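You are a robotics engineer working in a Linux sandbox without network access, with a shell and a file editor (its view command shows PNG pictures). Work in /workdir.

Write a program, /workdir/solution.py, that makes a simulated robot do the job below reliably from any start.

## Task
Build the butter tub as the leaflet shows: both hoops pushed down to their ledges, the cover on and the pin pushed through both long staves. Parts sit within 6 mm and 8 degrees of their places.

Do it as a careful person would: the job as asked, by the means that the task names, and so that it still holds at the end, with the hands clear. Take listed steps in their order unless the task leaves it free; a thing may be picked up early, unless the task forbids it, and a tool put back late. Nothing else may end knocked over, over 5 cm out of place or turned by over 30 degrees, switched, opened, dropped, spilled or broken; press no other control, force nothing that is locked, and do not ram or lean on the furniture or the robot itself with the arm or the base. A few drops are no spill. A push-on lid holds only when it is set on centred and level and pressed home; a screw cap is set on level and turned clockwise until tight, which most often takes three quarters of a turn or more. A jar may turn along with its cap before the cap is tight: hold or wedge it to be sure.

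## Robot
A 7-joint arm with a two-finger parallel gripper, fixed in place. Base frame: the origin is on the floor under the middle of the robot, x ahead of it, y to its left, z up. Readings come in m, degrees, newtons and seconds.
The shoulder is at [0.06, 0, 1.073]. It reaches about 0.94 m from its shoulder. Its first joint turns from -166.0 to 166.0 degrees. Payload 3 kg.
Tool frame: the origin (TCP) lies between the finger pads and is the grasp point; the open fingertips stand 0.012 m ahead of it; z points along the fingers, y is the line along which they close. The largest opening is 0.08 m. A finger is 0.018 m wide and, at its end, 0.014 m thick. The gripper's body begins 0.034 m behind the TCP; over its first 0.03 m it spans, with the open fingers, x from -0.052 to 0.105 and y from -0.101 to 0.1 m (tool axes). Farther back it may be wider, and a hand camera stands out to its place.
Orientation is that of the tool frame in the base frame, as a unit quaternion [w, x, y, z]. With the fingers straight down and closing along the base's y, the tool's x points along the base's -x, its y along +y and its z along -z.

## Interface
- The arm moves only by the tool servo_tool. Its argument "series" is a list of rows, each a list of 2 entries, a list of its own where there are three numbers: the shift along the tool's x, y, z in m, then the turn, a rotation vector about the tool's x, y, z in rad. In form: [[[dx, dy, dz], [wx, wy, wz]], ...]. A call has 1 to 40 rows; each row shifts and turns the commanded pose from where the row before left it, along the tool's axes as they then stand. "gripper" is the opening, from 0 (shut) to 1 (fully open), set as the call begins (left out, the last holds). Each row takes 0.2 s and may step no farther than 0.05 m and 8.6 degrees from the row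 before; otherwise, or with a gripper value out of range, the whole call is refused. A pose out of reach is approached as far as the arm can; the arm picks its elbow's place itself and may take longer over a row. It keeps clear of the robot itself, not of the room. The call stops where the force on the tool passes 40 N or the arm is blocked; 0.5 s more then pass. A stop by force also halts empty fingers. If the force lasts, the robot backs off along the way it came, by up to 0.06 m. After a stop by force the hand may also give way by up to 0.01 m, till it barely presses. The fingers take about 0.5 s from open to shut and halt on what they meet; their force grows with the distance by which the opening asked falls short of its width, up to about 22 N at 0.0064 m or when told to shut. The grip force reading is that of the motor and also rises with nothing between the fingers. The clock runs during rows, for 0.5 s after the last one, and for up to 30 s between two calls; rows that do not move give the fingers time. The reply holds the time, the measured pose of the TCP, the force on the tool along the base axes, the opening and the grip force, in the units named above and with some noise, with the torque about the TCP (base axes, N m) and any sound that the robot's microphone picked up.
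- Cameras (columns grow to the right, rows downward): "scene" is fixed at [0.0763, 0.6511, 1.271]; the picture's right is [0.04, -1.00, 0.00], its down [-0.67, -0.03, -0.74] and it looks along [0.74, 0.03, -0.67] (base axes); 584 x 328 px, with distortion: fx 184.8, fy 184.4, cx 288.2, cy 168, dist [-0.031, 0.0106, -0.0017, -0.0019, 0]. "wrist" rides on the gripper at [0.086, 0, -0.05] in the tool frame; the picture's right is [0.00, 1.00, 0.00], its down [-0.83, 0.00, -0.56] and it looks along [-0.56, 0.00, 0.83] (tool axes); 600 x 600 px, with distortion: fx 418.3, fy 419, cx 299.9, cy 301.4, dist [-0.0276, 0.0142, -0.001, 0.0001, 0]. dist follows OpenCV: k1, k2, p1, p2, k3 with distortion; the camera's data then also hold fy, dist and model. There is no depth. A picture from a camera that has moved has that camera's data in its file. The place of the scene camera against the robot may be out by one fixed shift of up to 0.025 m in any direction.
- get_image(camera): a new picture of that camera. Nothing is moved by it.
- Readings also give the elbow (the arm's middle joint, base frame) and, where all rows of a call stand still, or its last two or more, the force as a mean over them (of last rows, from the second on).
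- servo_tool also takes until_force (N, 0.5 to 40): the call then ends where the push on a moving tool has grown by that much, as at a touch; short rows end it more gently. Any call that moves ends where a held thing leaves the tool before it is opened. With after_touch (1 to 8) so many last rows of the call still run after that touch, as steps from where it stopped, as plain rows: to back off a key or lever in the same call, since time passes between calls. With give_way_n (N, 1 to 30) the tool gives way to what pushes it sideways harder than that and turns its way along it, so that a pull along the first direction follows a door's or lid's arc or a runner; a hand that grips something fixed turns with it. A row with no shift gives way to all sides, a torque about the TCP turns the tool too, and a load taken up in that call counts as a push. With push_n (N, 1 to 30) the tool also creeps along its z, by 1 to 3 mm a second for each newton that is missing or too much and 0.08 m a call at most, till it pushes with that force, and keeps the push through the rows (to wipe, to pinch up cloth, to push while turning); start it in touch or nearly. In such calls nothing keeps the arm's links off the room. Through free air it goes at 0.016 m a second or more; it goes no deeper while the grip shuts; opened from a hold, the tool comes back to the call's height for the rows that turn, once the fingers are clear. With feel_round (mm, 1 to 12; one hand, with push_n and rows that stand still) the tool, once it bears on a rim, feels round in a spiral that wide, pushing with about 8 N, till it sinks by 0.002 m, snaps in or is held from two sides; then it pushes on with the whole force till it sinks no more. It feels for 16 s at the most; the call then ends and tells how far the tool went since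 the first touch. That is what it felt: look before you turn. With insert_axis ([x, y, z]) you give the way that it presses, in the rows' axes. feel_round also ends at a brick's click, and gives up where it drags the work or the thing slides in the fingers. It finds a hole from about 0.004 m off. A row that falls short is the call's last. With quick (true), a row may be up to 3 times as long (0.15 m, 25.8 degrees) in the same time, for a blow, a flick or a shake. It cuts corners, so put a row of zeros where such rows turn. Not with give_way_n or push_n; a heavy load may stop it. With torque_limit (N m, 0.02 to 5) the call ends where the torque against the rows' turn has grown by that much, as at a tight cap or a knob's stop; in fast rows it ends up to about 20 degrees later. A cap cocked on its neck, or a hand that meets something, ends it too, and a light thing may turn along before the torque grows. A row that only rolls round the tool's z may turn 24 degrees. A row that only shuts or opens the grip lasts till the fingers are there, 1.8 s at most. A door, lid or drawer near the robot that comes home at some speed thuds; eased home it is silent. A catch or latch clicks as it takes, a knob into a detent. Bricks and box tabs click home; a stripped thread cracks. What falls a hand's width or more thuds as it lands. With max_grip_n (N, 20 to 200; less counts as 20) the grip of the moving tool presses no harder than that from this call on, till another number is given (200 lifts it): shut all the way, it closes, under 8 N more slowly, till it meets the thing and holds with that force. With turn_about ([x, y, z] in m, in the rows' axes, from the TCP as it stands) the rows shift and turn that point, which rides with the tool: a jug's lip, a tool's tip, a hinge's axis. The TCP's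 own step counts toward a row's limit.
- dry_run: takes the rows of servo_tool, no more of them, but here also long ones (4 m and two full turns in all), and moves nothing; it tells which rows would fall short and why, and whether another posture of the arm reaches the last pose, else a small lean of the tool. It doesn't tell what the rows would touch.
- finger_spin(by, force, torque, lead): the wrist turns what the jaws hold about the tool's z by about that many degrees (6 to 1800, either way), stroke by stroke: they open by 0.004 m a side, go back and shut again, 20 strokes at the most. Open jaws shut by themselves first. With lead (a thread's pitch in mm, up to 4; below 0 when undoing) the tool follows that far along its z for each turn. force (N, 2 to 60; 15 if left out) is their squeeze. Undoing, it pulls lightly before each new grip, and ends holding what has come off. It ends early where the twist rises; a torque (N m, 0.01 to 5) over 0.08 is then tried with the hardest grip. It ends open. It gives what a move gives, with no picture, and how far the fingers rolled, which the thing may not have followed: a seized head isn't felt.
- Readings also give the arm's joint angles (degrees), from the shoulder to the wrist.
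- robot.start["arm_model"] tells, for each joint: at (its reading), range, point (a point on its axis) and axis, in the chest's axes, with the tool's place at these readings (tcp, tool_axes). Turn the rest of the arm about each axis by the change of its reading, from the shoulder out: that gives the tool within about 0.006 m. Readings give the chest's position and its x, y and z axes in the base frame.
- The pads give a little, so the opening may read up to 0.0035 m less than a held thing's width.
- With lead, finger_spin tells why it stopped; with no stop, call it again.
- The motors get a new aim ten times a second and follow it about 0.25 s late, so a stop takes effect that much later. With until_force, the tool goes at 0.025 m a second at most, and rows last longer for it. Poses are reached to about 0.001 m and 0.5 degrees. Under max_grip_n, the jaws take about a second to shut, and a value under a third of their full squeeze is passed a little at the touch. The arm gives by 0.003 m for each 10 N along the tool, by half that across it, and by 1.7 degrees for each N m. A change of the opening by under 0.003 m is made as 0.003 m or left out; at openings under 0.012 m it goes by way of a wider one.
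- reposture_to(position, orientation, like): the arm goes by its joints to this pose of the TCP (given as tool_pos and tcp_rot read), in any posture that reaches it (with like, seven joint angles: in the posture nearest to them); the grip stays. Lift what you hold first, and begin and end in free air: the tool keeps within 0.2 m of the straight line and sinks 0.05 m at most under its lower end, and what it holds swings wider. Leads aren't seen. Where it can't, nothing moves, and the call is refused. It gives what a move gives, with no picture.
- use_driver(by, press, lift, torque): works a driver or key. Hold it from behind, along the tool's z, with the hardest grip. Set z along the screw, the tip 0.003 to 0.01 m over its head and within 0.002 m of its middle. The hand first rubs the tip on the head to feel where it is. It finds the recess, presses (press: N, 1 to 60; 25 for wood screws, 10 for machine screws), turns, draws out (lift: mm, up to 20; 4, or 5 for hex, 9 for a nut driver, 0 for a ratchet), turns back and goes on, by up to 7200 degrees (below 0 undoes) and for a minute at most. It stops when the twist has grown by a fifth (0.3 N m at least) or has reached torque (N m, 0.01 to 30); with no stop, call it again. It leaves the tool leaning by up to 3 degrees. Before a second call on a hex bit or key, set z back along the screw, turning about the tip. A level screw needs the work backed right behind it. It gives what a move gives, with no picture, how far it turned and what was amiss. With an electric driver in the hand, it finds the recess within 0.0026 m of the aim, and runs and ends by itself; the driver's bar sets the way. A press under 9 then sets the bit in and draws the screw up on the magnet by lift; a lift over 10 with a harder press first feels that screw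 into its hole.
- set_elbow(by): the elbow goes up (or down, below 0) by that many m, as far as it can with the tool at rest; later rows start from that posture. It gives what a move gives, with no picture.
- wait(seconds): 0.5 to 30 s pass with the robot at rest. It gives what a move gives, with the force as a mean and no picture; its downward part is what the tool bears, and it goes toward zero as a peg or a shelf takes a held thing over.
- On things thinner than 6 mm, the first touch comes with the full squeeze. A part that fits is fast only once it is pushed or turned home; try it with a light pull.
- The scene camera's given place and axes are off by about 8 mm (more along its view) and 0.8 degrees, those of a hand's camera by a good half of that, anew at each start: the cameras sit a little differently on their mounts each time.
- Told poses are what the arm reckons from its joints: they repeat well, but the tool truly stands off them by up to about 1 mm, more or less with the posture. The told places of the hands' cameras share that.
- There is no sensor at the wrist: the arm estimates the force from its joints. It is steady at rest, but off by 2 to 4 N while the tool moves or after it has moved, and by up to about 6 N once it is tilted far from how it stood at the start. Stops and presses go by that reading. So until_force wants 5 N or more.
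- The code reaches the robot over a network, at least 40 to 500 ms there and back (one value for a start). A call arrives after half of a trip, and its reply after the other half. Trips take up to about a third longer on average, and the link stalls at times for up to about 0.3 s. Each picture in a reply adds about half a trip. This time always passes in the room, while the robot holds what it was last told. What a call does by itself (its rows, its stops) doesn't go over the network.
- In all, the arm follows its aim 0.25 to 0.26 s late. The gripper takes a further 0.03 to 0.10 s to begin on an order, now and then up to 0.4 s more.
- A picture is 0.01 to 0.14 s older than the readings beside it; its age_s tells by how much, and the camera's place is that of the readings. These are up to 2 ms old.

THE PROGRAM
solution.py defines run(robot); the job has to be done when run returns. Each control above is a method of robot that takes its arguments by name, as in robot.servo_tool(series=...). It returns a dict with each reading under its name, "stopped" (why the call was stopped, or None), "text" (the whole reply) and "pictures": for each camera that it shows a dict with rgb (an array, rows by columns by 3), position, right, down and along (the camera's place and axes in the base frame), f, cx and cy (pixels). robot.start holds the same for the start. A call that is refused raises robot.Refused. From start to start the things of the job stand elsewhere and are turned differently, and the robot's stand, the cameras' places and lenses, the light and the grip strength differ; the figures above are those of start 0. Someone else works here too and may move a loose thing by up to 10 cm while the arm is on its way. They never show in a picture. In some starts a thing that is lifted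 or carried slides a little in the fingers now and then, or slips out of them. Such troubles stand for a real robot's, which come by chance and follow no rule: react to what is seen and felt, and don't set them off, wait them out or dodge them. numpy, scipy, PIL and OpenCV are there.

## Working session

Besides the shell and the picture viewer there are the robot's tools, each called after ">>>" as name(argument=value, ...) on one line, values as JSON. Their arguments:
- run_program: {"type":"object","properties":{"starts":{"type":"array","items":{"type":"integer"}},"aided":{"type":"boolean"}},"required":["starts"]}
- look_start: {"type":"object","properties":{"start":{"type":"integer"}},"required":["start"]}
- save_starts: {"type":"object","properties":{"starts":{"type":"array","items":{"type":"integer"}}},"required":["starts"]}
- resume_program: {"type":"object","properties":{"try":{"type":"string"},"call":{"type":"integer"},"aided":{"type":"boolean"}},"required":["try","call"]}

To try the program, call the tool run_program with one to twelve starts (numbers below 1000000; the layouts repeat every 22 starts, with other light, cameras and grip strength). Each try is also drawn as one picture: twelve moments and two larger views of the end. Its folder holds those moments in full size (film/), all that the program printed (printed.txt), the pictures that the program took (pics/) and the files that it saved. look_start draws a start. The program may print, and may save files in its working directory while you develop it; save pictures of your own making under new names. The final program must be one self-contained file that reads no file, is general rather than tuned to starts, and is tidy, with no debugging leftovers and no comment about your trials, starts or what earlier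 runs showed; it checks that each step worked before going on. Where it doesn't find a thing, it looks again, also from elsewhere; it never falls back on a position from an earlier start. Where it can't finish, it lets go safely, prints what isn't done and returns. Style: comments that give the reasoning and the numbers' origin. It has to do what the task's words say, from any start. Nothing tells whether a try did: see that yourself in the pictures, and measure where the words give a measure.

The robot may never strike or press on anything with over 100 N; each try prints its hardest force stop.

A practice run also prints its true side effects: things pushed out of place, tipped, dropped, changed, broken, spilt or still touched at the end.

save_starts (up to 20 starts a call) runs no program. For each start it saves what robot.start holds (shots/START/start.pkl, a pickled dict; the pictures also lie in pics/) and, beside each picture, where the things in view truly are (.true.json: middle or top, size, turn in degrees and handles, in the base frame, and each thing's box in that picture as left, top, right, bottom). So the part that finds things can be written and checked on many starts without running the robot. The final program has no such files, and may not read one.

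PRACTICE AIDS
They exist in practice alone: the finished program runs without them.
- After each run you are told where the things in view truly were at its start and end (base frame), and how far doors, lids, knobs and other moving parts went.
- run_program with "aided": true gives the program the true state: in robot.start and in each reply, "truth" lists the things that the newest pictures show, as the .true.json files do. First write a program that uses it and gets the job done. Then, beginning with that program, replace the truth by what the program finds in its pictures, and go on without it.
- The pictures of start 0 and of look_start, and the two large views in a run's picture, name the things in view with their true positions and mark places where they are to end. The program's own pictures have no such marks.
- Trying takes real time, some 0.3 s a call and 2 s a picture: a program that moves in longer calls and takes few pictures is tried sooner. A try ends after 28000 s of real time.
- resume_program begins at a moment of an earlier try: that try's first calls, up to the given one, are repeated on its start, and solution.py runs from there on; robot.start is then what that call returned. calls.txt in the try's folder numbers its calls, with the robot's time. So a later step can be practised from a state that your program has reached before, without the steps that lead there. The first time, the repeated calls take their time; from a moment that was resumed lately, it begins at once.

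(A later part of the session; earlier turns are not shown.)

>>> run_program(starts=[333,334,335,336,337,338,339,340,341,342,343,344])

```text
start 333: the program ran to its end; ended at 1434 s after 1021 calls; force stops 0; side effects: none; picture: runs/065_start333/film.png
truly, at the start (base frame, m): long stave middle [0.12, 0.554, 0.728], turned -74.0 degrees; short stave middle [0.595, 0.145, 0.736], turned 82.0 degrees; short stave middle [0.556, 0.49, 0.736], turned -47.0 degrees; short stave middle [0.513, 0.538, 0.792], turned -118.0 degrees; short stave middle [0.318, 0.474, 0.755], turned 45.0 degrees; long stave middle [0.235, 0.499, 0.756], turned 88.0 degrees; short stave middle [0.357, 0.427, 0.754], turned -139.0 degrees; short stave middle [0.508, 0.397, 0.792], turned -92.0 degrees; short stave middle [0.421, 0.642, 0.736], turned -131.0 degrees; short stave middle [0.28, 0.642, 0.73], turned -35.0 degrees; light hoop middle [0.735, 0.219, 0.738], turned -45.0 degrees; dark hoop middle [0.736, -0.01, 0.738], turned 34.0 degrees; tub cover middle [0.931, 0.09, 0.746], turned 139.0 degrees; locking pin middle [0.471, 0.222, 0.747], turned -45.0 degrees; stave board middle [0.559, 0.29, 0.736], turned -45.0 degrees; tub bottom middle [0.594, 0.325, 0.744], turned -45.0 degrees
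truly, at the end (base frame, m): long stave middle [0.637, 0.282, 0.825], turned -45.0 degrees; short stave middle [0.533, 0.336, 0.797], turned 171.0 degrees; short stave middle [0.585, 0.386, 0.797], turned 99.0 degrees; long stave middle [0.551, 0.369, 0.825], turned 135.0 degrees; short stave middle [0.539, 0.298, 0.797], turned -153.0 degrees; short stave middle [0.566, 0.271, 0.797], turned -117.0 degrees; light hoop middle [0.594, 0.327, 0.797], turned -164.0 degrees; dark hoop middle [0.594, 0.327, 0.84], turned -101.0 degrees; tub cover middle [0.594, 0.327, 0.869], turned 135.0 degrees; locking pin middle [0.596, 0.324, 0.892], turned -45.0 degrees; tub bottom middle [0.594, 0.326, 0.744], turned -45.0 degrees; stave board middle [0.559, 0.29, 0.736], turned -45.0 degrees
Trouble: the short stave was not where it had been seen.
The tub is built.

start 334: the program ran to its end; ended at 1629 s after 1092 calls; force stops 0; side effects: none; picture: runs/065_start334/film.png
truly, at the start (base frame, m): long stave middle [0.432, 0.503, 0.751], turned 45.0 degrees; short stave middle [0.093, 0.629, 0.731], turned 71.0 degrees; short stave middle [0.439, 0.597, 0.735], turned 45.0 degrees; short stave middle [0.378, 0.387, 0.736], turned 26.0 degrees; short stave middle [0.107, 0.545, 0.729], turned -63.0 degrees; long stave middle [0.117, 0.683, 0.727], turned -1.0 degrees; short stave middle [0.348, 0.677, 0.733], turned 45.0 degrees; short stave middle [0.29, 0.633, 0.75], turned -145.0 degrees; short stave middle [0.318, 0.488, 0.758], turned -135.0 degrees; short stave middle [0.24, 0.503, 0.792], turned -92.0 degrees; light hoop middle [0.695, 0.231, 0.738], turned 72.0 degrees; dark hoop middle [0.678, -0.046, 0.738], turned -128.0 degrees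; locking pin middle [0.401, 0.222, 0.747], turned -45.0 degrees; stave board middle [0.488, 0.29, 0.736], turned -45.0 degrees; tub bottom middle [0.523, 0.325, 0.744], turned -45.0 degrees
truly, at the end (base frame, m): long stave middle [0.566, 0.281, 0.825], turned -45.0 degrees; short stave middle [0.496, 0.269, 0.797], turned -117.0 degrees; short stave middle [0.469, 0.296, 0.797], turned -153.0 degrees; long stave middle [0.48, 0.368, 0.825], turned 135.0 degrees; short stave middle [0.463, 0.334, 0.797], turned 171.0 degrees; short stave middle [0.514, 0.385, 0.797], turned 99.0 degrees; light hoop middle [0.523, 0.325, 0.797], turned 70.0 degrees; dark hoop middle [0.524, 0.325, 0.84], turned -82.0 degrees; tub cover middle [0.523, 0.325, 0.869], turned -45.0 degrees; locking pin middle [0.526, 0.324, 0.892], turned -45.0 degrees; tub bottom middle [0.523, 0.324, 0.744], turned -45.0 degrees; stave board middle [0.488, 0.29, 0.736], turned -45.0 degrees; butter tub leaflet middle [0.848, 0.367, 0.853], turned -45.0 degrees
Trouble: the short stave was not where it had been seen.
The tub is built.

start 335: the program ran to its end; ended at 1754 s after 1267 calls; force stops 1, the hardest at 40 N; side effects: none; picture: runs/065_start335/film.png
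truly, at the start (base frame, m): long stave middle [0.202, 0.815, 0.725], turned -45.0 degrees; short stave middle [0.444, 0.377, 0.736], turned -91.0 degrees; short stave middle [0.546, 0.587, 0.736], turned 102.0 degrees; short stave middle [0.552, 0.26, 0.736], turned -97.0 degrees; short stave middle [0.186, 0.677, 0.736], turned 135.0 degrees; long stave middle [0.395, 0.569, 0.759], turned 163.0 degrees; short stave middle [0.308, 0.571, 0.792], turned -71.0 degrees; short stave middle [0.403, 0.445, 0.752], turned -41.0 degrees; short stave middle [0.294, 0.715, 0.759], turned -138.0 degrees; short stave middle [0.403, 0.731, 0.736], turned -118.0 degrees; light hoop middle [0.753, 0.347, 0.738], turned -135.0 degrees; dark hoop middle [0.623, 0.137, 0.738], turned 132.0 degrees; tub cover middle [0.825, 0.083, 0.745], turned 105.0 degrees; locking pin middle [0.436, 0.328, 0.747], turned -45.0 degrees; stave board middle [0.523, 0.396, 0.736], turned -45.0 degrees; tub bottom middle [0.559, 0.431, 0.744], turned -45.0 degrees
truly, at the end (base frame, m): long stave middle [0.516, 0.475, 0.825], turned 135.0 degrees; short stave middle [0.498, 0.441, 0.797], turned 171.0 degrees; long stave middle [0.602, 0.389, 0.825], turned -45.0 degrees; short stave middle [0.504, 0.404, 0.798], turned -153.0 degrees; short stave middle [0.531, 0.377, 0.798], turned -117.0 degrees; light hoop middle [0.559, 0.433, 0.797], turned -30.0 degrees; dark hoop middle [0.559, 0.433, 0.84], turned -2.0 degrees; tub cover middle [0.559, 0.433, 0.869], turned 135.0 degrees; locking pin middle [0.56, 0.429, 0.892], turned -45.0 degrees; tub bottom middle [0.559, 0.431, 0.744], turned -45.0 degrees; stave board middle [0.523, 0.396, 0.736], turned -45.0 degrees; butter tub leaflet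 middle [0.873, 0.524, 0.853], turned -51.0 degrees
Trouble: the short stave was not where it had been seen.
Trouble: the pin slipped out of the fingers.
The tub is built.

start 336: the program ran to its end; ended at 1766 s after 1230 calls; force stops 0; side effects: none; picture: runs/065_start336/film.png
truly, at the start (base frame, m): long stave middle [0.174, 0.573, 0.74], turned 131.0 degrees; short stave middle [0.389, 0.339, 0.792], turned -45.0 degrees; short stave middle [0.348, 0.469, 0.75], turned -18.0 degrees; short stave middle [0.45, 0.323, 0.736], turned -95.0 degrees; short stave middle [0.201, 0.644, 0.727], turned 141.0 degrees; long stave middle [0.375, 0.639, 0.735], turned -145.0 degrees; short stave middle [0.376, 0.426, 0.75], turned 165.0 degrees; short stave middle [0.347, 0.557, 0.759], turned 56.0 degrees; short stave middle [0.564, 0.466, 0.736], turned -158.0 degrees; short stave middle [0.166, 0.549, 0.727], turned -49.0 degrees; light hoop middle [0.778, 0.221, 0.738], turned -132.0 degrees; dark hoop middle [0.703, 0.006, 0.738], turned 120.0 degrees; tub cover middle [0.875, 0.106, 0.746], turned 130.0 degrees; locking pin middle [0.551, 0.199, 0.738], turned 150.0 degrees; stave board middle [0.559, 0.29, 0.736], turned -45.0 degrees; tub bottom middle [0.594, 0.325, 0.744], turned -45.0 degrees
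truly, at the end (base frame, m): long stave middle [0.638, 0.281, 0.825], turned -45.0 degrees; short stave middle [0.534, 0.335, 0.797], turned 171.0 degrees; short stave middle [0.539, 0.297, 0.797], turned -153.0 degrees; short stave middle [0.603, 0.263, 0.797], turned -81.0 degrees; long stave middle [0.551, 0.368, 0.825], turned 135.0 degrees; short stave middle [0.566, 0.27, 0.797], turned -117.0 degrees; light hoop middle [0.595, 0.324, 0.798], turned -7.0 degrees; dark hoop middle [0.595, 0.324, 0.84], turned -29.0 degrees; tub cover middle [0.594, 0.325, 0.869], turned -44.0 degrees; locking pin middle [0.597, 0.321, 0.892], turned -45.0 degrees; tub bottom middle [0.594, 0.325, 0.744], turned -45.0 degrees; stave board middle [0.558, 0.29, 0.736], turned -45.0 degrees
Trouble: the short stave slipped out of the fingers.
Trouble: seen closely, the short stave cannot be taken as planned.
Trouble: the short stave slipped out of the fingers.
Trouble: seen closely, the pin cannot be taken as planned.
Trouble: the tub is not where it was.
The tub is built.

start 337: the program ran to its end; ended at 1921 s after 1344 calls; force stops 1, the hardest at 40 N; side effects: none; picture: runs/065_start337/film.png
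truly, at the start (base frame, m): long stave middle [0.232, 0.793, 0.733], turned -30.0 degrees; short stave middle [0.361, 0.587, 0.758], turned -135.0 degrees; short stave middle [0.171, 0.704, 0.736], turned 20.0 degrees; short stave middle [0.441, 0.536, 0.736], turned -11.0 degrees; short stave middle [0.24, 0.559, 0.792], turned -45.0 degrees; long stave middle [0.255, 0.721, 0.766], turned -135.0 degrees; short stave middle [0.456, 0.737, 0.727], turned 155.0 degrees; short stave middle [0.395, 0.705, 0.736], turned -77.0 degrees; short stave middle [0.163, 0.636, 0.792], turned -45.0 degrees; short stave middle [0.224, 0.646, 0.751], turned -126.0 degrees; light hoop middle [0.665, 0.361, 0.738], turned -45.0 degrees; dark hoop middle [0.719, 0.07, 0.738], turned 30.0 degrees; tub cover middle [0.82, 0.253, 0.746], turned 40.0 degrees; locking pin middle [0.501, 0.287, 0.738], turned 118.0 degrees
truly, at the end (base frame, m): long stave middle [0.48, 0.507, 0.825], turned 135.0 degrees; short stave middle [0.551, 0.519, 0.797], turned 63.0 degrees; short stave middle [0.463, 0.474, 0.797], turned 171.0 degrees; long stave middle [0.567, 0.421, 0.825], turned -44.0 degrees; short stave middle [0.496, 0.409, 0.797], turned -117.0 degrees; short stave middle [0.469, 0.436, 0.797], turned -153.0 degrees; short stave middle [0.514, 0.525, 0.797], turned 99.0 degrees; light hoop middle [0.524, 0.465, 0.797], turned 92.0 degrees; dark hoop middle [0.524, 0.465, 0.84], turned 46.0 degrees; tub cover middle [0.524, 0.464, 0.869], turned 136.0 degrees; locking pin middle [0.527, 0.463, 0.892], turned -45.0 degrees; tub bottom middle [0.524, 0.464, 0.744], turned -45.0 degrees; stave board middle [0.488, 0.431, 0.736], turned -45.0 degrees; butter tub leaflet middle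 [0.826, 0.594, 0.853], turned -34.0 degrees
Trouble: the short stave was not where it had been seen.
Trouble: the short stave slipped out of the fingers.
Trouble: the short stave slipped out of the fingers.
Trouble: held as it is, the short stave cannot be put there.
Trouble: the short stave was not to be seen in the fingers.
The tub is built.

start 338: the program ran to its end; ended at 1804 s after 1069 calls; force stops 0; side effects: none; picture: runs/065_start338/film.png
truly, at the start (base frame, m): long stave middle [0.015, 0.602, 0.725], turned 102.0 degrees; short stave middle [0.27, 0.421, 0.792], turned -68.0 degrees; short stave middle [0.362, 0.245, 0.736], turned -112.0 degrees; short stave middle [0.124, 0.704, 0.782], turned -172.0 degrees; short stave middle [0.026, 0.595, 0.738], turned -78.0 degrees; long stave middle [0.186, 0.569, 0.759], turned 151.0 degrees; short stave middle [0.204, 0.471, 0.736], turned 81.0 degrees; short stave middle [0.274, 0.329, 0.736], turned 144.0 degrees; short stave middle [0.365, 0.38, 0.765], turned -25.0 degrees; short stave middle [0.389, 0.498, 0.736], turned -146.0 degrees; light hoop middle [0.559, 0.255, 0.738], turned -45.0 degrees; dark hoop middle [0.519, 0.034, 0.738], turned 53.0 degrees; tub cover middle [0.754, 0.113, 0.746], turned 2.0 degrees; locking pin middle [0.433, 0.131, 0.737], turned 65.0 degrees; tub bottom middle [0.417, 0.361, 0.744], turned -45.0 degrees; stave board middle [0.382, 0.325, 0.736], turned -45.0 degrees
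truly, at the end (base frame, m): long stave middle [0.374, 0.403, 0.825], turned 135.0 degrees; short stave middle [0.446, 0.415, 0.797], turned 63.0 degrees; short stave middle [0.357, 0.369, 0.797], turned 172.0 degrees; long stave middle [0.461, 0.317, 0.825], turned -45.0 degrees; short stave middle [0.39, 0.305, 0.797], turned -117.0 degrees; short stave middle [0.363, 0.332, 0.797], turned -152.0 degrees; short stave middle [0.473, 0.388, 0.797], turned 27.0 degrees; short stave middle [0.408, 0.421, 0.797], turned 98.0 degrees; light hoop middle [0.418, 0.36, 0.797], turned 106.0 degrees; dark hoop middle [0.418, 0.361, 0.84], turned -81.0 degrees; tub cover middle [0.417, 0.36, 0.869], turned -45.0 degrees; locking pin middle [0.42, 0.358, 0.892], turned -45.0 degrees; tub bottom middle [0.418, 0.36, 0.744], turned -45.0 degrees; stave board middle [0.383, 0.326, 0.736], turned -45.0 degrees; butter tub leaflet middle [0.717, 0.443, 0.853], turned -45.0 degrees
The tub is built.

start 339: the program ran to its end; ended at 1274 s after 917 calls; force stops 0; side effects: none; picture: runs/065_start339/film.png
truly, at the start (base frame, m): long stave middle [0.284, 0.334, 0.767], turned -137.0 degrees; short stave middle [0.287, 0.389, 0.792], turned 120.0 degrees; short stave middle [0.315, 0.538, 0.753], turned 45.0 degrees; short stave middle [0.166, 0.548, 0.736], turned 154.0 degrees; short stave middle [0.205, 0.382, 0.792], turned -45.0 degrees; long stave middle [0.31, 0.58, 0.82], turned 140.0 degrees; short stave middle [0.292, 0.313, 0.759], turned 69.0 degrees; short stave middle [0.419, 0.384, 0.792], turned -21.0 degrees; short stave middle [0.233, 0.628, 0.736], turned 83.0 degrees; short stave middle [0.223, 0.46, 0.792], turned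 71.0 degrees; light hoop middle [0.664, 0.189, 0.738], turned -158.0 degrees; dark hoop middle [0.556, -0.006, 0.738], turned -111.0 degrees; tub cover middle [0.824, 0.009, 0.745], turned 1.0 degrees; locking pin middle [0.365, 0.186, 0.747], turned -45.0 degrees
truly, at the end (base frame, m): long stave middle [0.439, 0.324, 0.825], turned 136.0 degrees; short stave middle [0.494, 0.22, 0.798], turned -80.0 degrees; short stave middle [0.456, 0.226, 0.798], turned -116.0 degrees; short stave middle [0.472, 0.341, 0.797], turned 100.0 degrees; long stave middle [0.527, 0.239, 0.825], turned -44.0 degrees; short stave middle [0.422, 0.29, 0.797], turned 172.0 degrees; short stave middle [0.428, 0.252, 0.797], turned -152.0 degrees; short stave middle [0.509, 0.336, 0.797], turned 64.0 degrees; light hoop middle [0.483, 0.282, 0.797], turned -140.0 degrees; dark hoop middle [0.483, 0.282, 0.84], turned -93.0 degrees; tub cover middle [0.483, 0.282, 0.869], turned 136.0 degrees; locking pin middle [0.485, 0.28, 0.892], turned -44.0 degrees; tub bottom middle [0.483, 0.281, 0.744], turned -44.0 degrees; stave board middle [0.447, 0.243, 0.736], turned -44.0 degrees; butter tub leaflet middle [0.816, 0.366, 0.853], turned -50.0 degrees
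Trouble: the short stave slipped out of the fingers.
The tub is built.

start 340: the program ran to its end; ended at 1609 s after 1069 calls; force stops 0; side effects: none; picture: runs/065_start340/film.png
truly, at the start (base frame, m): long stave middle [0.227, 0.729, 0.744], turned 146.0 degrees; short stave middle [0.124, 0.68, 0.726], turned 59.0 degrees; short stave middle [0.343, 0.491, 0.736], turned 174.0 degrees; short stave middle [0.201, 0.554, 0.759], turned -160.0 degrees; short stave middle [0.443, 0.366, 0.761], turned -159.0 degrees; long stave middle [0.3, 0.746, 0.734], turned -34.0 degrees; short stave middle [0.302, 0.398, 0.759], turned 129.0 degrees; short stave middle [0.178, 0.591, 0.78], turned 50.0 degrees; short stave middle [0.143, 0.552, 0.793], turned -42.0 degrees; short stave middle [0.389, 0.654, 0.736], turned 81.0 degrees; light hoop middle [0.665, 0.29, 0.738], turned -45.0 degrees; dark hoop middle [0.718, -0.005, 0.738], turned 43.0 degrees; tub cover middle [0.765, 0.183, 0.746], turned 128.0 degrees; locking pin middle [0.523, 0.192, 0.738], turned -42.0 degrees
truly, at the end (base frame, m): long stave middle [0.568, 0.353, 0.825], turned -44.0 degrees; short stave middle [0.47, 0.367, 0.797], turned -152.0 degrees; short stave middle [0.463, 0.404, 0.797], turned 171.0 degrees; long stave middle [0.48, 0.439, 0.825], turned 135.0 degrees; short stave middle [0.552, 0.45, 0.797], turned 63.0 degrees; short stave middle [0.514, 0.456, 0.797], turned 99.0 degrees; short stave middle [0.497, 0.341, 0.797], turned -116.0 degrees; light hoop middle [0.525, 0.396, 0.797], turned 90.0 degrees; dark hoop middle [0.524, 0.396, 0.84], turned -106.0 degrees; tub cover middle [0.524, 0.396, 0.869], turned -45.0 degrees; locking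 pin middle [0.526, 0.392, 0.892], turned -45.0 degrees; tub bottom middle [0.524, 0.396, 0.744], turned -45.0 degrees; stave board middle [0.488, 0.36, 0.736], turned -45.0 degrees
Trouble: the short stave slipped out of the fingers.
Trouble: the short stave slipped out of the fingers.
The tub is built.

start 341: the program ran to its end; ended at 1463 s after 1000 calls; force stops 0; side effects: none; picture: runs/065_start341/film.png
truly, at the start (base frame, m): long stave middle [0.264, 0.619, 0.761], turned 45.0 degrees; short stave middle [0.304, 0.544, 0.759], turned 41.0 degrees; short stave middle [0.334, 0.363, 0.792], turned -63.0 degrees; short stave middle [0.354, 0.419, 0.736], turned -66.0 degrees; short stave middle [0.438, 0.535, 0.736], turned -35.0 degrees; long stave middle [0.106, 0.733, 0.727], turned -26.0 degrees; short stave middle [0.269, 0.758, 0.735], turned 73.0 degrees; short stave middle [0.377, 0.652, 0.733], turned 45.0 degrees; short stave middle [0.184, 0.632, 0.756], turned 135.0 degrees; short stave middle [0.167, 0.576, 0.737], turned 141.0 degrees; light hoop middle [0.544, 0.174, 0.738], turned 52.0 degrees; dark hoop middle [0.669, -0.051, 0.737], turned 6.0 degrees; tub cover middle [0.791, 0.133, 0.746], turned 46.0 degrees; locking pin middle [0.365, 0.257, 0.747], turned -45.0 degrees
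truly, at the end (base frame, m): long stave middle [0.532, 0.319, 0.825], turned -45.0 degrees; short stave middle [0.478, 0.422, 0.797], turned 99.0 degrees; short stave middle [0.427, 0.371, 0.797], turned 171.0 degrees; long stave middle [0.445, 0.405, 0.825], turned 135.0 degrees; short stave middle [0.461, 0.307, 0.798], turned -117.0 degrees; short stave middle [0.433, 0.334, 0.798], turned -152.0 degrees; light hoop middle [0.488, 0.362, 0.797], turned 68.0 degrees; dark hoop middle [0.489, 0.363, 0.84], turned 24.0 degrees; tub cover middle [0.489, 0.362, 0.869], turned 136.0 degrees; locking pin middle [0.49, 0.359, 0.892], turned -45.0 degrees; tub bottom middle [0.488, 0.361, 0.744], turned -45.0 degrees; stave board middle [0.453, 0.326, 0.736], turned -45.0 degrees; butter tub leaflet middle [0.779, 0.494, 0.853], turned -50.0 degrees
Trouble: the short stave seems to have moved.
Trouble: the short stave was not where it had been seen.
The tub is built.

start 342: the program ran to its end; ended at 1689 s after 1225 calls; force stops 1, the hardest at 40 N; side effects: none; picture: runs/065_start342/film.png
truly, at the start (base frame, m): long stave middle [0.157, 0.596, 0.733], turned 178.0 degrees; short stave middle [0.423, 0.333, 0.736], turned 172.0 degrees; short stave middle [0.192, 0.634, 0.727], turned 176.0 degrees; short stave middle [0.496, 0.377, 0.736], turned -77.0 degrees; short stave middle [0.504, 0.47, 0.736], turned -150.0 degrees; long stave middle [0.257, 0.578, 0.748], turned 130.0 degrees; short stave middle [0.41, 0.266, 0.792], turned 106.0 degrees; short stave middle [0.465, 0.525, 0.736], turned 39.0 degrees; short stave middle [0.394, 0.41, 0.757], turned -135.0 degrees; short stave middle [0.344, 0.575, 0.755], turned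 45.0 degrees; light hoop middle [0.7, 0.184, 0.738], turned -45.0 degrees; dark hoop middle [0.76, -0.049, 0.738], turned 147.0 degrees; tub cover middle [0.856, 0.115, 0.746], turned -140.0 degrees; locking pin middle [0.557, 0.128, 0.738], turned -36.0 degrees
truly, at the end (base frame, m): long stave middle [0.602, 0.247, 0.825], turned -45.0 degrees; short stave middle [0.504, 0.262, 0.797], turned -153.0 degrees; short stave middle [0.55, 0.351, 0.798], turned 99.0 degrees; short stave middle [0.498, 0.3, 0.797], turned 171.0 degrees; long stave middle [0.515, 0.333, 0.825], turned 135.0 degrees; short stave middle [0.531, 0.236, 0.797], turned -117.0 degrees; short stave middle [0.587, 0.345, 0.797], turned 63.0 degrees; light hoop middle [0.559, 0.291, 0.797], turned 135.0 degrees; dark hoop middle [0.559, 0.291, 0.84], turned 179.0 degrees; tub cover middle [0.559, 0.291, 0.869], turned 135.0 degrees; locking pin middle [0.56, 0.287, 0.892], turned -45.0 degrees; tub bottom middle [0.559, 0.29, 0.744], turned -45.0 degrees; stave board middle [0.524, 0.255, 0.736], turned -45.0 degrees; butter tub leaflet middle [0.887, 0.364, 0.853], turned -52.0 degrees
Trouble: held as it is, the short stave cannot be put there.
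Trouble: the short stave slipped out of the fingers.
Trouble: the short stave slipped out of the fingers.
Trouble: the dark hoop slipped out of the fingers.
The tub is built.

start 343: the program ran to its end; ended at 1665 s after 1060 calls; force stops 0; side effects: none; picture: runs/065_start343/film.png
truly, at the start (base frame, m): long stave middle [0.439, -0.161, 0.759], turned -45.0 degrees; short stave middle [0.366, -0.287, 0.792], turned -28.0 degrees; short stave middle [0.572, -0.311, 0.74], turned 10.0 degrees; short stave middle [0.322, -0.418, 0.765], turned 63.0 degrees; short stave middle [0.487, -0.347, 0.755], turned 122.0 degrees; long stave middle [0.518, -0.426, 0.737], turned -68.0 degrees; short stave middle [0.187, -0.434, 0.736], turned -9.0 degrees; short stave middle [0.508, -0.083, 0.782], turned -119.0 degrees; short stave middle [0.562, -0.14, 0.734], turned -143.0 degrees; short stave middle [0.633, -0.225, 0.737], turned 94.0 degrees; light hoop middle [0.187, -0.649, 0.738], turned -116.0 degrees; dark hoop middle [-0.008, -0.559, 0.738], turned 92.0 degrees; tub cover middle [0.02, -0.831, 0.746], turned -44.0 degrees; locking pin middle [0.186, -0.365, 0.747], turned -135.0 degrees; tub bottom middle [0.29, -0.488, 0.744], turned -135.0 degrees; stave board middle [0.255, -0.453, 0.736], turned -135.0 degrees
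truly, at the end (base frame, m): long stave middle [0.247, -0.531, 0.825], turned -135.0 degrees; short stave middle [0.351, -0.479, 0.797], turned 9.0 degrees; short stave middle [0.235, -0.46, 0.797], turned 153.0 degrees; short stave middle [0.28, -0.549, 0.797], turned -99.0 degrees; short stave middle [0.3, -0.428, 0.797], turned 81.0 degrees; long stave middle [0.333, -0.445, 0.825], turned 45.0 degrees; short stave middle [0.345, -0.517, 0.797], turned -27.0 degrees; short stave middle [0.318, -0.543, 0.797], turned -63.0 degrees; short stave middle [0.262, -0.434, 0.797], turned 117.0 degrees; light hoop middle [0.291, -0.488, 0.797], turned 173.0 degrees; dark hoop middle [0.291, -0.489, 0.84], turned -164.0 degrees; tub cover middle [0.291, -0.489, 0.869], turned -135.0 degrees; locking pin middle [0.288, -0.489, 0.892], turned -135.0 degrees; tub bottom middle [0.29, -0.488, 0.744], turned -135.0 degrees; stave board middle [0.255, -0.453, 0.736], turned -135.0 degrees; butter tub leaflet middle [0.367, -0.777, 0.853], turned -131.0 degrees
Trouble: the short stave was not where it had been seen.
Trouble: the cover slipped out of the fingers.
The tub is built.

start 344: the program ran to its end; ended at 1815 s after 1001 calls; force stops 0; side effects: none; picture: runs/065_start344/film.png
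truly, at the start (base frame, m): long stave middle [0.326, 0.494, 0.765], turned 45.0 degrees; short stave middle [0.107, 0.79, 0.726], turned 22.0 degrees; short stave middle [0.259, 0.407, 0.759], turned -90.0 degrees; short stave middle [0.122, 0.619, 0.747], turned -84.0 degrees; short stave middle [0.112, 0.694, 0.732], turned -90.0 degrees; long stave middle [0.194, 0.441, 0.759], turned 47.0 degrees; short stave middle [0.187, 0.49, 0.759], turned -166.0 degrees; short stave middle [0.027, 0.604, 0.729], turned -44.0 degrees; short stave middle [0.238, 0.741, 0.736], turned 76.0 degrees; short stave middle [0.31, 0.635, 0.736], turned -171.0 degrees; light hoop middle [0.594, 0.29, 0.738], turned -45.0 degrees; dark hoop middle [0.513, 0.116, 0.738], turned -16.0 degrees; tub cover middle [0.766, 0.147, 0.746], turned 28.0 degrees; locking pin middle [0.33, 0.292, 0.747], turned -45.0 degrees; tub bottom middle [0.452, 0.396, 0.744], turned -45.0 degrees; stave board middle [0.417, 0.361, 0.736], turned -45.0 degrees
truly, at the end (base frame, m): long stave middle [0.41, 0.44, 0.825], turned 135.0 degrees; short stave middle [0.462, 0.336, 0.798], turned -81.0 degrees; short stave middle [0.444, 0.457, 0.797], turned 98.0 degrees; short stave middle [0.392, 0.406, 0.797], turned 171.0 degrees; long stave middle [0.496, 0.353, 0.825], turned -45.0 degrees; short stave middle [0.425, 0.342, 0.797], turned -117.0 degrees; short stave middle [0.481, 0.451, 0.797], turned 63.0 degrees; short stave middle [0.398, 0.369, 0.797], turned -153.0 degrees; light hoop middle [0.453, 0.397, 0.797], turned -15.0 degrees; dark hoop middle [0.453, 0.397, 0.84], turned 0.0 degrees; tub cover middle [0.453, 0.397, 0.869], turned -45.0 degrees; locking pin middle [0.455, 0.395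, 0.892], turned -45.0 degrees; tub bottom middle [0.453, 0.396, 0.744], turned -45.0 degrees; stave board middle [0.417, 0.361, 0.736], turned -45.0 degrees
Trouble: held as it is, the short stave cannot be put there.
Trouble: the dark hoop was not where it had been seen.
The tub is built.
```

>>> run_program(starts=[345,368,347,348,349,350,351,352,353,354])

```text
start 345: the program ran to its end; ended at 1939 s after 1356 calls; force stops 0; side effects: none; picture: runs/066_start345/film.png
truly, at the start (base frame, m): long stave middle [0.268, 0.763, 0.731], turned -85.0 degrees; short stave middle [0.559, 0.182, 0.736], turned 51.0 degrees; short stave middle [0.149, 0.638, 0.735], turned 8.0 degrees; short stave middle [0.605, 0.456, 0.736], turned 5.0 degrees; short stave middle [0.5, 0.55, 0.736], turned 122.0 degrees; long stave middle [0.352, 0.462, 0.735], turned 12.0 degrees; short stave middle [0.25, 0.734, 0.741], turned 78.0 degrees; short stave middle [0.229, 0.544, 0.756], turned -126.0 degrees; short stave middle [0.129, 0.584, 0.755], turned 137.0 degrees; short stave middle [0.183, 0.58, 0.756], turned -36.0 degrees; light hoop middle [0.665, 0.29, 0.738], turned -45.0 degrees; dark hoop middle [0.649, 0.055, 0.738], turned 152.0 degrees; tub cover middle [0.855, 0.103, 0.744], turned 162.0 degrees; locking pin middle [0.401, 0.292, 0.747], turned -45.0 degrees; stave board middle [0.488, 0.361, 0.736], turned -45.0 degrees; tub bottom middle [0.523, 0.396, 0.744], turned -45.0 degrees
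truly, at the end (base frame, m): long stave middle [0.567, 0.353, 0.825], turned -46.0 degrees; short stave middle [0.469, 0.368, 0.797], turned -153.0 degrees; short stave middle [0.496, 0.341, 0.797], turned -117.0 degrees; short stave middle [0.514, 0.457, 0.797], turned 99.0 degrees; long stave middle [0.48, 0.44, 0.825], turned 135.0 degrees; short stave middle [0.463, 0.406, 0.797], turned 171.0 degrees; light hoop middle [0.523, 0.396, 0.797], turned -61.0 degrees; dark hoop middle [0.523, 0.397, 0.84], turned 47.0 degrees; tub cover middle [0.524, 0.397, 0.869], turned -46.0 degrees; locking pin middle [0.526, 0.393, 0.892], turned -45.0 degrees; tub bottom middle [0.524, 0.396, 0.744], turned -45.0 degrees; stave board middle [0.488, 0.361, 0.736], turned -45.0 degrees
Trouble: the short stave was not where it had been seen.
Trouble: seen closely, the short stave cannot be taken as planned.
Trouble: seen closely, the short stave cannot be taken as planned.
Trouble: the short stave slipped out of the fingers.
Trouble: seen closely, the short stave cannot be taken as planned.
Trouble: the light hoop slipped out of the fingers.
The tub is built.

start 368: the program ran to its end; ended at 1872 s after 1196 calls; force stops 0; side effects: none; picture: runs/066_start368/film.png
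truly, at the start (base frame, m): long stave middle [0.205, 0.741, 0.735], turned 92.0 degrees; short stave middle [0.162, 0.563, 0.751], turned -150.0 degrees; short stave middle [0.295, 0.506, 0.757], turned -135.0 degrees; short stave middle [0.405, 0.286, 0.736], turned 91.0 degrees; short stave middle [0.346, 0.446, 0.792], turned 102.0 degrees; long stave middle [0.014, 0.623, 0.733], turned -51.0 degrees; short stave middle [0.3, 0.764, 0.741], turned -12.0 degrees; short stave middle [0.031, 0.585, 0.735], turned -63.0 degrees; short stave middle [0.018, 0.667, 0.734], turned 122.0 degrees; short stave middle [0.315, 0.679, 0.736], turned -139.0 degrees; light hoop middle [0.594, 0.29, 0.738], turned -45.0 degrees; dark hoop middle [0.561, 0.088, 0.738], turned 125.0 degrees; tub cover middle [0.759, 0.154, 0.746], turned 156.0 degrees; locking pin middle [0.33, 0.292, 0.747], turned -45.0 degrees; tub bottom middle [0.452, 0.396, 0.744], turned -45.0 degrees; stave board middle [0.417, 0.361, 0.736], turned -45.0 degrees
truly, at the end (base frame, m): long stave middle [0.497, 0.353, 0.825], turned -44.0 degrees; short stave middle [0.442, 0.456, 0.797], turned 100.0 degrees; short stave middle [0.391, 0.404, 0.797], turned 173.0 degrees; short stave middle [0.479, 0.451, 0.797], turned 64.0 degrees; long stave middle [0.408, 0.438, 0.825], turned 136.0 degrees; short stave middle [0.425, 0.34, 0.798], turned -116.0 degrees; short stave middle [0.398, 0.367, 0.798], turned -152.0 degrees; light hoop middle [0.453, 0.396, 0.798], turned -12.0 degrees; dark hoop middle [0.453, 0.397, 0.84], turned 159.0 degrees; tub cover middle [0.453, 0.396, 0.869], turned 136.0 degrees; locking pin middle [0.454, 0.394, 0.892], turned -43.0 degrees; tub bottom middle [0.452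, 0.395, 0.744], turned -45.0 degrees; stave board middle [0.417, 0.361, 0.736], turned -45.0 degrees; butter tub leaflet middle [0.755, 0.498, 0.853], turned -33.0 degrees
Trouble: seen closely, the short stave cannot be taken as planned.
The tub is built.

start 347: the program ran to its end; ended at 1515 s after 1057 calls; force stops 0; side effects: none; picture: runs/066_start347/film.png
truly, at the start (base frame, m): long stave middle [0.166, 0.539, 0.774], turned 116.0 degrees; short stave middle [0.295, 0.379, 0.759], turned -128.0 degrees; short stave middle [0.171, 0.69, 0.73], turned -30.0 degrees; short stave middle [0.229, 0.489, 0.755], turned 45.0 degrees; short stave middle [0.329, 0.72, 0.727], turned 134.0 degrees; long stave middle [0.231, 0.742, 0.735], turned 135.0 degrees; short stave middle [0.383, 0.397, 0.736], turned 94.0 degrees; short stave middle [0.059, 0.587, 0.728], turned -35.0 degrees; short stave middle [0.131, 0.533, 0.759], turned 44.0 degrees; short stave middle [0.327, 0.624, 0.737], turned 149.0 degrees; light hoop middle [0.676, 0.273, 0.738], turned 44.0 degrees; dark hoop middle [0.564, 0.09, 0.738], turned -36.0 degrees; tub cover middle [0.788, 0.048, 0.746], turned 175.0 degrees; locking pin middle [0.428, 0.227, 0.738], turned 127.0 degrees; stave board middle [0.452, 0.325, 0.736], turned -45.0 degrees; tub bottom middle [0.488, 0.361, 0.744], turned -45.0 degrees
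truly, at the end (base frame, m): long stave middle [0.53, 0.318, 0.825], turned -45.0 degrees; short stave middle [0.427, 0.37, 0.797], turned 171.0 degrees; short stave middle [0.459, 0.306, 0.797], turned -117.0 degrees; long stave middle [0.444, 0.405, 0.825], turned 135.0 degrees; short stave middle [0.515, 0.416, 0.797], turned 63.0 degrees; short stave middle [0.478, 0.422, 0.797], turned 99.0 degrees; short stave middle [0.432, 0.333, 0.797], turned -153.0 degrees; light hoop middle [0.486, 0.362, 0.797], turned 105.0 degrees; dark hoop middle [0.486, 0.362, 0.84], turned 39.0 degrees; tub cover middle [0.487, 0.362, 0.869], turned 135.0 degrees; locking pin middle [0.488, 0.359, 0.892], turned -45.0 degrees; tub bottom middle [0.487, 0.361, 0.744], turned -45.0 degrees; stave board middle [0.452, 0.325, 0.736], turned -45.0 degrees
Trouble: the short stave seems to have moved.
Trouble: the short stave was not where it had been seen.
The tub is built.

start 348: the program ran to its end; ended at 1914 s after 1327 calls; force stops 1, the hardest at 40 N; side effects: none; picture: runs/066_start348/film.png
truly, at the start (base frame, m): long stave middle [0.138, 0.756, 0.736], turned -121.0 degrees; short stave middle [0.413, 0.662, 0.747], turned -94.0 degrees; short stave middle [0.353, 0.773, 0.737], turned 125.0 degrees; short stave middle [0.446, 0.688, 0.736], turned 86.0 degrees; short stave middle [0.119, 0.69, 0.731], turned -59.0 degrees; long stave middle [0.208, 0.84, 0.733], turned 135.0 degrees; short stave middle [0.14, 0.8, 0.727], turned -105.0 degrees; short stave middle [0.308, 0.697, 0.759], turned -130.0 degrees; short stave middle [0.237, 0.655, 0.737], turned 135.0 degrees; short stave middle [0.362, 0.534, 0.736], turned 75.0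 degrees; light hoop middle [0.665, 0.361, 0.738], turned -45.0 degrees; dark hoop middle [0.714, 0.105, 0.738], turned 44.0 degrees; tub cover middle [0.827, 0.213, 0.746], turned 59.0 degrees; locking pin middle [0.482, 0.341, 0.738], turned 133.0 degrees; stave board middle [0.488, 0.431, 0.736], turned -45.0 degrees; tub bottom middle [0.523, 0.467, 0.744], turned -45.0 degrees
truly, at the end (base frame, m): long stave middle [0.567, 0.423, 0.825], turned -45.0 degrees; short stave middle [0.534, 0.406, 0.798], turned -81.0 degrees; short stave middle [0.552, 0.521, 0.797], turned 63.0 degrees; short stave middle [0.469, 0.439, 0.797], turned -153.0 degrees; short stave middle [0.464, 0.477, 0.797], turned 171.0 degrees; long stave middle [0.481, 0.51, 0.825], turned 135.0 degrees; short stave middle [0.515, 0.527, 0.797], turned 99.0 degrees; short stave middle [0.496, 0.412, 0.798], turned -117.0 degrees; light hoop middle [0.525, 0.467, 0.797], turned 90.0 degrees; dark hoop middle [0.525, 0.468, 0.84], turned -91.0 degrees; tub cover middle [0.525, 0.468, 0.869], turned 135.0 degrees; locking pin middle [0.526, 0.465, 0.892], turned -45.0 degrees; tub bottom middle [0.524, 0.466, 0.744], turned -45.0 degrees; stave board middle [0.488, 0.431, 0.736], turned -45.0 degrees
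Trouble: seen closely, the short stave cannot be taken as planned.
Trouble: seen closely, the short stave cannot be taken as planned.
Trouble: the short stave was not where it had been seen.
Trouble: the dark hoop was not where it had been seen.
The tub is built.

start 349: the program ran to its end; ended at 3013 s after 2378 calls; force stops 0; side effects: tub stave on the floor; picture: runs/066_start349/film.png
truly, at the start (base frame, m): long stave middle [0.185, 0.774, 0.734], turned -102.0 degrees; short stave middle [0.212, 0.445, 0.792], turned -47.0 degrees; short stave middle [0.154, 0.606, 0.746], turned 16.0 degrees; short stave middle [0.42, 0.235, 0.736], turned -169.0 degrees; short stave middle [0.192, 0.479, 0.758], turned -9.0 degrees; long stave middle [0.115, 0.632, 0.735], turned -164.0 degrees; short stave middle [0.335, 0.374, 0.736], turned -115.0 degrees; short stave middle [0.306, 0.684, 0.736], turned -161.0 degrees; short stave middle [0.235, 0.626, 0.759], turned -143.0 degrees; short stave middle [0.329, 0.502, 0.792], turned 105.0 degrees; light hoop middle [0.51, 0.289, 0.738], turned 51.0 degrees; dark hoop middle [0.614, 0.1, 0.738], turned 46.0 degrees; tub cover middle [0.73, 0.218, 0.746], turned -97.0 degrees; locking pin middle [0.294, 0.328, 0.747], turned -45.0 degrees; tub bottom middle [0.417, 0.432, 0.744], turned -46.0 degrees; stave board middle [0.382, 0.396, 0.736], turned -45.0 degrees
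truly, at the end (base frame, m): long stave middle [0.373, 0.478, 0.825], turned 134.0 degrees; short stave middle [0.212, 0.445, 0.792], turned -47.0 degrees; short stave middle [0.139, 0.519, 0.793], turned 135.0 degrees; short stave middle [0.421, 0.235, 0.736], turned -169.0 degrees; short stave middle [0.184, 0.473, 0.758], turned 82.0 degrees; long stave middle [-0.036, 0.287, 0.005], turned 42.0 degrees; short stave middle [0.463, 0.137, 0.736], turned 33.0 degrees; short stave middle [0.306, 0.684, 0.736], turned -161.0 degrees; short stave middle [0.234, 0.629, 0.759], turned -145.0 degrees; short stave middle [0.194, 0.662, 0.792], turned 135.0 degrees; light hoop middle [0.51, 0.289, 0.738], turned 51.0 degrees; dark hoop middle [0.614, 0.1, 0.738], turned 46.0 degrees; tub cover middle [0.73, 0.218, 0.746], turned -97.0 degrees; locking pin middle [0.604, 0.388, 0.738], turned 135.0 degrees; tub bottom middle [0.416, 0.433, 0.744], turned -46.0 degrees; stave board middle [0.382, 0.396, 0.736], turned -45.0 degrees
Trouble: the long stave was not where it had been seen.
Trouble: the long stave slipped out of the fingers.
Trouble: no long stave can be taken.
Trouble: no long stave can be taken.
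Trouble: no long stave can be taken.
Trouble: no long stave can be taken.
Trouble: no long stave can be taken.
Trouble: the long stave was not where it had been seen.
Trouble: no long stave can be taken.
Trouble: no long stave can be taken.
Trouble: no long stave can be taken.
Trouble: no long stave can be taken.
Trouble: no long stave can be taken.
Trouble: no long stave can be taken.
Trouble: no long stave can be taken.
Trouble: no long stave can be taken.
Trouble: no long stave can be taken.
Trouble: no long stave can be taken.
Trouble: no long stave can be taken.
Trouble: no long stave can be taken.
Trouble: no long stave can be taken.
Trouble: the fingers cannot get at the long stave to move it.
Trouble: the long stave seems to have moved.
Trouble: no long stave can be taken.
Trouble: the long stave was not where it had been seen.
Trouble: no long stave can be taken.
Not done: the staves, putting the light hoop on, pushing the light hoop down, putting the dark hoop on, pushing the dark hoop down, putting the cover on, putting the pin on.

start 350: the program ran to its end; ended at 1410 s after 974 calls; force stops 0; side effects: none; picture: runs/066_start350/film.png
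truly, at the start (base frame, m): long stave middle [0.092, 0.757, 0.729], turned 2.0 degrees; short stave middle [0.363, 0.332, 0.792], turned -72.0 degrees; short stave middle [0.331, 0.426, 0.792], turned 119.0 degrees; short stave middle [0.185, 0.579, 0.792], turned -58.0 degrees; short stave middle [0.072, 0.649, 0.735], turned 135.0 degrees; long stave middle [-0.037, 0.55, 0.727], turned -134.0 degrees; short stave middle [0.154, 0.759, 0.734], turned 157.0 degrees; short stave middle [0.27, 0.678, 0.736], turned 88.0 degrees; short stave middle [0.255, 0.505, 0.737], turned 136.0 degrees; short stave middle [0.305, 0.378, 0.792], turned 79.0 degrees; light hoop middle [0.594, 0.29, 0.738], turned -45.0 degrees; dark hoop middle [0.67, 0.013, 0.738], turned 96.0 degrees; tub cover middle [0.803, 0.129, 0.745], turned -50.0 degrees; locking pin middle [0.33, 0.292, 0.747], turned -45.0 degrees; tub bottom middle [0.453, 0.396, 0.744], turned -45.0 degrees; stave board middle [0.417, 0.361, 0.736], turned -45.0 degrees
truly, at the end (base frame, m): long stave middle [0.409, 0.44, 0.825], turned 135.0 degrees; short stave middle [0.442, 0.457, 0.797], turned 99.0 degrees; short stave middle [0.391, 0.406, 0.797], turned 171.0 degrees; long stave middle [0.495, 0.354, 0.825], turned -44.0 degrees; short stave middle [0.424, 0.342, 0.797], turned -117.0 degrees; short stave middle [0.397, 0.369, 0.797], turned -153.0 degrees; light hoop middle [0.451, 0.397, 0.797], turned -45.0 degrees; dark hoop middle [0.451, 0.398, 0.84], turned 128.0 degrees; tub cover middle [0.451, 0.396, 0.869], turned -44.0 degrees; locking pin middle [0.453, 0.395, 0.892], turned -45.0 degrees; tub bottom middle [0.452, 0.396, 0.744], turned -45.0 degrees; stave board middle [0.417,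 0.361, 0.736], turned -45.0 degrees; butter tub leaflet middle [0.778, 0.438, 0.853], turned -45.0 degrees
Trouble: seen closely, the short stave cannot be taken as planned.
The tub is built.

start 351: the program ran to its end; ended at 1727 s after 1270 calls; force stops 0; side effects: none; picture: runs/066_start351/film.png
truly, at the start (base frame, m): long stave middle [0.254, 0.633, 0.759], turned -42.0 degrees; short stave middle [0.428, 0.266, 0.736], turned -96.0 degrees; short stave middle [0.44, 0.611, 0.742], turned 54.0 degrees; short stave middle [0.462, 0.509, 0.736], turned 107.0 degrees; short stave middle [0.059, 0.566, 0.782], turned -75.0 degrees; long stave middle [0.404, 0.603, 0.734], turned -126.0 degrees; short stave middle [0.345, 0.385, 0.736], turned -123.0 degrees; short stave middle [0.412, 0.429, 0.792], turned 109.0 degrees; short stave middle [0.301, 0.498, 0.756], turned -135.0 degrees; short stave middle [0.206, 0.681, 0.736], turned -99.0 degrees; light hoop middle [0.555, 0.185, 0.738], turned 42.0 degrees; dark hoop middle [0.674, -0.044, 0.738], turned 69.0 degrees; tub cover middle [0.805, 0.119, 0.746], turned 154.0 degrees; locking pin middle [0.365, 0.257, 0.747], turned -45.0 degrees; tub bottom middle [0.488, 0.361, 0.744], turned -45.0 degrees; stave board middle [0.453, 0.325, 0.736], turned -45.0 degrees
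truly, at the end (base frame, m): long stave middle [0.532, 0.318, 0.825], turned -45.0 degrees; short stave middle [0.434, 0.332, 0.797], turned -152.0 degrees; short stave middle [0.479, 0.421, 0.798], turned 99.0 degrees; long stave middle [0.445, 0.404, 0.825], turned 136.0 degrees; short stave middle [0.461, 0.306, 0.797], turned -117.0 degrees; short stave middle [0.428, 0.37, 0.797], turned 171.0 degrees; light hoop middle [0.489, 0.361, 0.797], turned 98.0 degrees; dark hoop middle [0.489, 0.362, 0.84], turned 114.0 degrees; tub cover middle [0.488, 0.361, 0.869], turned 135.0 degrees; locking pin middle [0.491, 0.358, 0.892], turned -45.0 degrees; tub bottom middle [0.488, 0.361, 0.744], turned -45.0 degrees; stave board middle [0.453, 0.326, 0.736], turned -45.0 degrees; butter tub leaflet middle [0.801, 0.465, 0.853], turned -46.0 degrees
Trouble: the long stave was not where it had been seen.
Trouble: the short stave has slid to the ends of the fingers.
Trouble: the short stave slipped out of the fingers.
Trouble: the short stave slipped out of the fingers.
Trouble: the light hoop slipped out of the fingers.
The tub is built.

start 352: the program ran to its end; ended at 2194 s after 1420 calls; force stops 1, the hardest at 40 N; side effects: none; picture: runs/066_start352/film.png
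truly, at the start (base frame, m): long stave middle [0.381, 0.594, 0.734], turned 12.0 degrees; short stave middle [0.177, 0.463, 0.731], turned -53.0 degrees; short stave middle [0.421, 0.486, 0.754], turned -147.0 degrees; short stave middle [0.349, 0.367, 0.753], turned -148.0 degrees; short stave middle [0.483, 0.135, 0.746], turned 120.0 degrees; long stave middle [0.245, 0.66, 0.727], turned -30.0 degrees; short stave middle [0.477, 0.227, 0.736], turned 48.0 degrees; short stave middle [0.402, 0.523, 0.792], turned -112.0 degrees; short stave middle [0.457, 0.205, 0.753], turned 139.0 degrees; short stave middle [0.5, 0.316, 0.792], turned -115.0 degrees; light hoop middle [0.735, 0.149, 0.738], turned -45.0 degrees; dark hoop middle [0.756, -0.138, 0.738], turned -125.0 degrees; tub cover middle [0.897, 0.043, 0.746], turned -67.0 degrees; locking pin middle [0.575, 0.455, 0.733], turned -128.0 degrees; stave board middle [0.559, 0.219, 0.736], turned -45.0 degrees; tub bottom middle [0.594, 0.255, 0.744], turned -45.0 degrees
truly, at the end (base frame, m): long stave middle [0.55, 0.299, 0.825], turned 134.0 degrees; short stave middle [0.6, 0.193, 0.798], turned -82.0 degrees; short stave middle [0.621, 0.309, 0.797], turned 62.0 degrees; short stave middle [0.532, 0.266, 0.797], turned 170.0 degrees; short stave middle [0.563, 0.201, 0.797], turned -118.0 degrees; long stave middle [0.635, 0.211, 0.825], turned -46.0 degrees; short stave middle [0.537, 0.228, 0.797], turned -154.0 degrees; short stave middle [0.584, 0.316, 0.797], turned 98.0 degrees; light hoop middle [0.593, 0.254, 0.798], turned -118.0 degrees; dark hoop middle [0.593, 0.254, 0.84], turned 84.0 degrees; tub cover middle [0.592, 0.256, 0.869], turned 134.0 degrees; locking pin middle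 [0.594, 0.252, 0.892], turned -46.0 degrees; tub bottom middle [0.593, 0.255, 0.744], turned -46.0 degrees; stave board middle [0.559, 0.219, 0.736], turned -45.0 degrees; butter tub leaflet middle [0.854, 0.368, 0.853], turned -44.0 degrees
Trouble: seen closely, the short stave cannot be taken as planned.
Trouble: seen closely, the short stave cannot be taken as planned.
Trouble: the long stave was not where it had been seen.
Trouble: the short stave was not to be seen in the fingers.
Trouble: the cover seems to have moved.
Trouble: the cover was not where it had been seen.
Trouble: the tub has moved.
Trouble: the tub has moved.
Trouble: the tub has moved.
The tub is built.

start 353: the program ran to its end; ended at 1741 s after 1039 calls; force stops 0; side effects: none; picture: runs/066_start353/film.png
truly, at the start (base frame, m): long stave middle [0.029, 0.752, 0.725], turned -12.0 degrees; short stave middle [0.191, 0.496, 0.736], turned -82.0 degrees; short stave middle [-0.018, 0.654, 0.753], turned 100.0 degrees; short stave middle [0.234, 0.662, 0.736], turned -149.0 degrees; short stave middle [0.089, 0.553, 0.775], turned -16.0 degrees; long stave middle [0.183, 0.736, 0.735], turned -94.0 degrees; short stave middle [0.056, 0.596, 0.784], turned 10.0 degrees; short stave middle [0.012, 0.56, 0.794], turned -45.0 degrees; short stave middle [-0.099, 0.668, 0.732], turned 135.0 degrees; short stave middle [0.271, 0.613, 0.792], turned -123.0 degrees; light hoop middle [0.516, 0.314, 0.738], turned -51.0 degrees; dark hoop middle [0.484, 0.103, 0.738], turned -45.0 degrees; tub cover middle [0.612, 0.202, 0.746], turned -45.0 degrees; locking pin middle [0.276, 0.266, 0.737], turned 83.0 degrees
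truly, at the end (base frame, m): long stave middle [0.302, 0.473, 0.825], turned 135.0 degrees; short stave middle [0.373, 0.484, 0.797], turned 63.0 degrees; short stave middle [0.29, 0.402, 0.797], turned -153.0 degrees; short stave middle [0.285, 0.439, 0.797], turned 171.0 degrees; long stave middle [0.388, 0.386, 0.825], turned -46.0 degrees; short stave middle [0.4, 0.457, 0.797], turned 27.0 degrees; short stave middle [0.317, 0.375, 0.797], turned -117.0 degrees; short stave middle [0.336, 0.49, 0.797], turned 99.0 degrees; light hoop middle [0.345, 0.43, 0.797], turned -23.0 degrees; dark hoop middle [0.346, 0.431, 0.84], turned -24.0 degrees; tub cover middle [0.346, 0.43, 0.869], turned -46.0 degrees; locking pin middle [0.348, 0.427, 0.892], turned -45.0 degrees; tub bottom middle [0.345, 0.43, 0.744], turned -45.0 degrees; stave board middle [0.311, 0.396, 0.736], turned -45.0 degrees; butter tub leaflet middle [0.661, 0.533, 0.853], turned -35.0 degrees
Trouble: the short stave was not where it had been seen.
Trouble: the light hoop seems to have moved.
Trouble: the light hoop was not where it had been seen.
The tub is built.

start 354: the program ran to its end; ended at 3186 s after 1900 calls; force stops 0; side effects: none; picture: runs/066_start354/film.png
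truly, at the start (base frame, m): long stave middle [0.191, 0.665, 0.82], turned -45.0 degrees; short stave middle [0.363, 0.591, 0.736], turned 84.0 degrees; short stave middle [0.046, 0.61, 0.732], turned -37.0 degrees; short stave middle [0.265, 0.449, 0.756], turned 45.0 degrees; short stave middle [0.165, 0.686, 0.792], turned -34.0 degrees; long stave middle [0.13, 0.641, 0.734], turned -6.0 degrees; short stave middle [0.269, 0.724, 0.736], turned -104.0 degrees; short stave middle [0.213, 0.554, 0.792], turned -88.0 degrees; short stave middle [0.209, 0.723, 0.792], turned 76.0 degrees; short stave middle [0.305, 0.478, 0.754], turned 58.0 degrees; light hoop middle [0.571, 0.25, 0.738], turned -22.0 degrees; dark hoop middle [0.617, 0.008, 0.738], turned 95.0 degrees; tub cover middle [0.784, 0.115, 0.746], turned 91.0 degrees; locking pin middle [0.33, 0.292, 0.747], turned -45.0 degrees; stave board middle [0.417, 0.361, 0.736], turned -45.0 degrees; tub bottom middle [0.452, 0.396, 0.744], turned -45.0 degrees
truly, at the end (base frame, m): long stave middle [0.495, 0.353, 0.825], turned -45.0 degrees; short stave middle [0.424, 0.342, 0.797], turned -117.0 degrees; short stave middle [0.397, 0.369, 0.797], turned -153.0 degrees; long stave middle [0.409, 0.44, 0.825], turned 135.0 degrees; short stave middle [0.443, 0.457, 0.797], turned 99.0 degrees; short stave middle [0.392, 0.406, 0.797], turned 171.0 degrees; light hoop middle [0.453, 0.397, 0.797], turned -142.0 degrees; dark hoop middle [0.453, 0.397, 0.84], turned 125.0 degrees; tub cover middle [0.452, 0.397, 0.869], turned 135.0 degrees; locking pin middle [0.455, 0.395, 0.892], turned -46.0 degrees; tub bottom middle [0.453, 0.396, 0.744], turned -45.0 degrees; stave board middle [0.417, 0.361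, 0.736], turned -45.0 degrees; butter tub leaflet middle [0.771, 0.527, 0.853], turned -43.0 degrees
Trouble: the long stave seems to have moved.
Trouble: the long stave seems to have moved.
Trouble: the long stave seems to have moved.
Trouble: the long stave seems to have moved.
Trouble: the fingers cannot get at the long stave to move it.
Trouble: no long stave can be taken.
Trouble: the long stave seems to have moved.
Trouble: the long stave was not where it had been seen.
Trouble: no long stave can be taken.
Trouble: the long stave was not where it had been seen.
Trouble: no long stave can be taken.
Trouble: no long stave can be taken.
Trouble: no long stave can be taken.
Trouble: the short stave was not where it had been seen.
Trouble: seen closely, the short stave cannot be taken as planned.
Trouble: the short stave was not where it had been seen.
Trouble: the light hoop slipped out of the fingers.
Trouble: the light hoop seems to have moved.
Trouble: the light hoop was not where it had been seen.
The tub is built.
```

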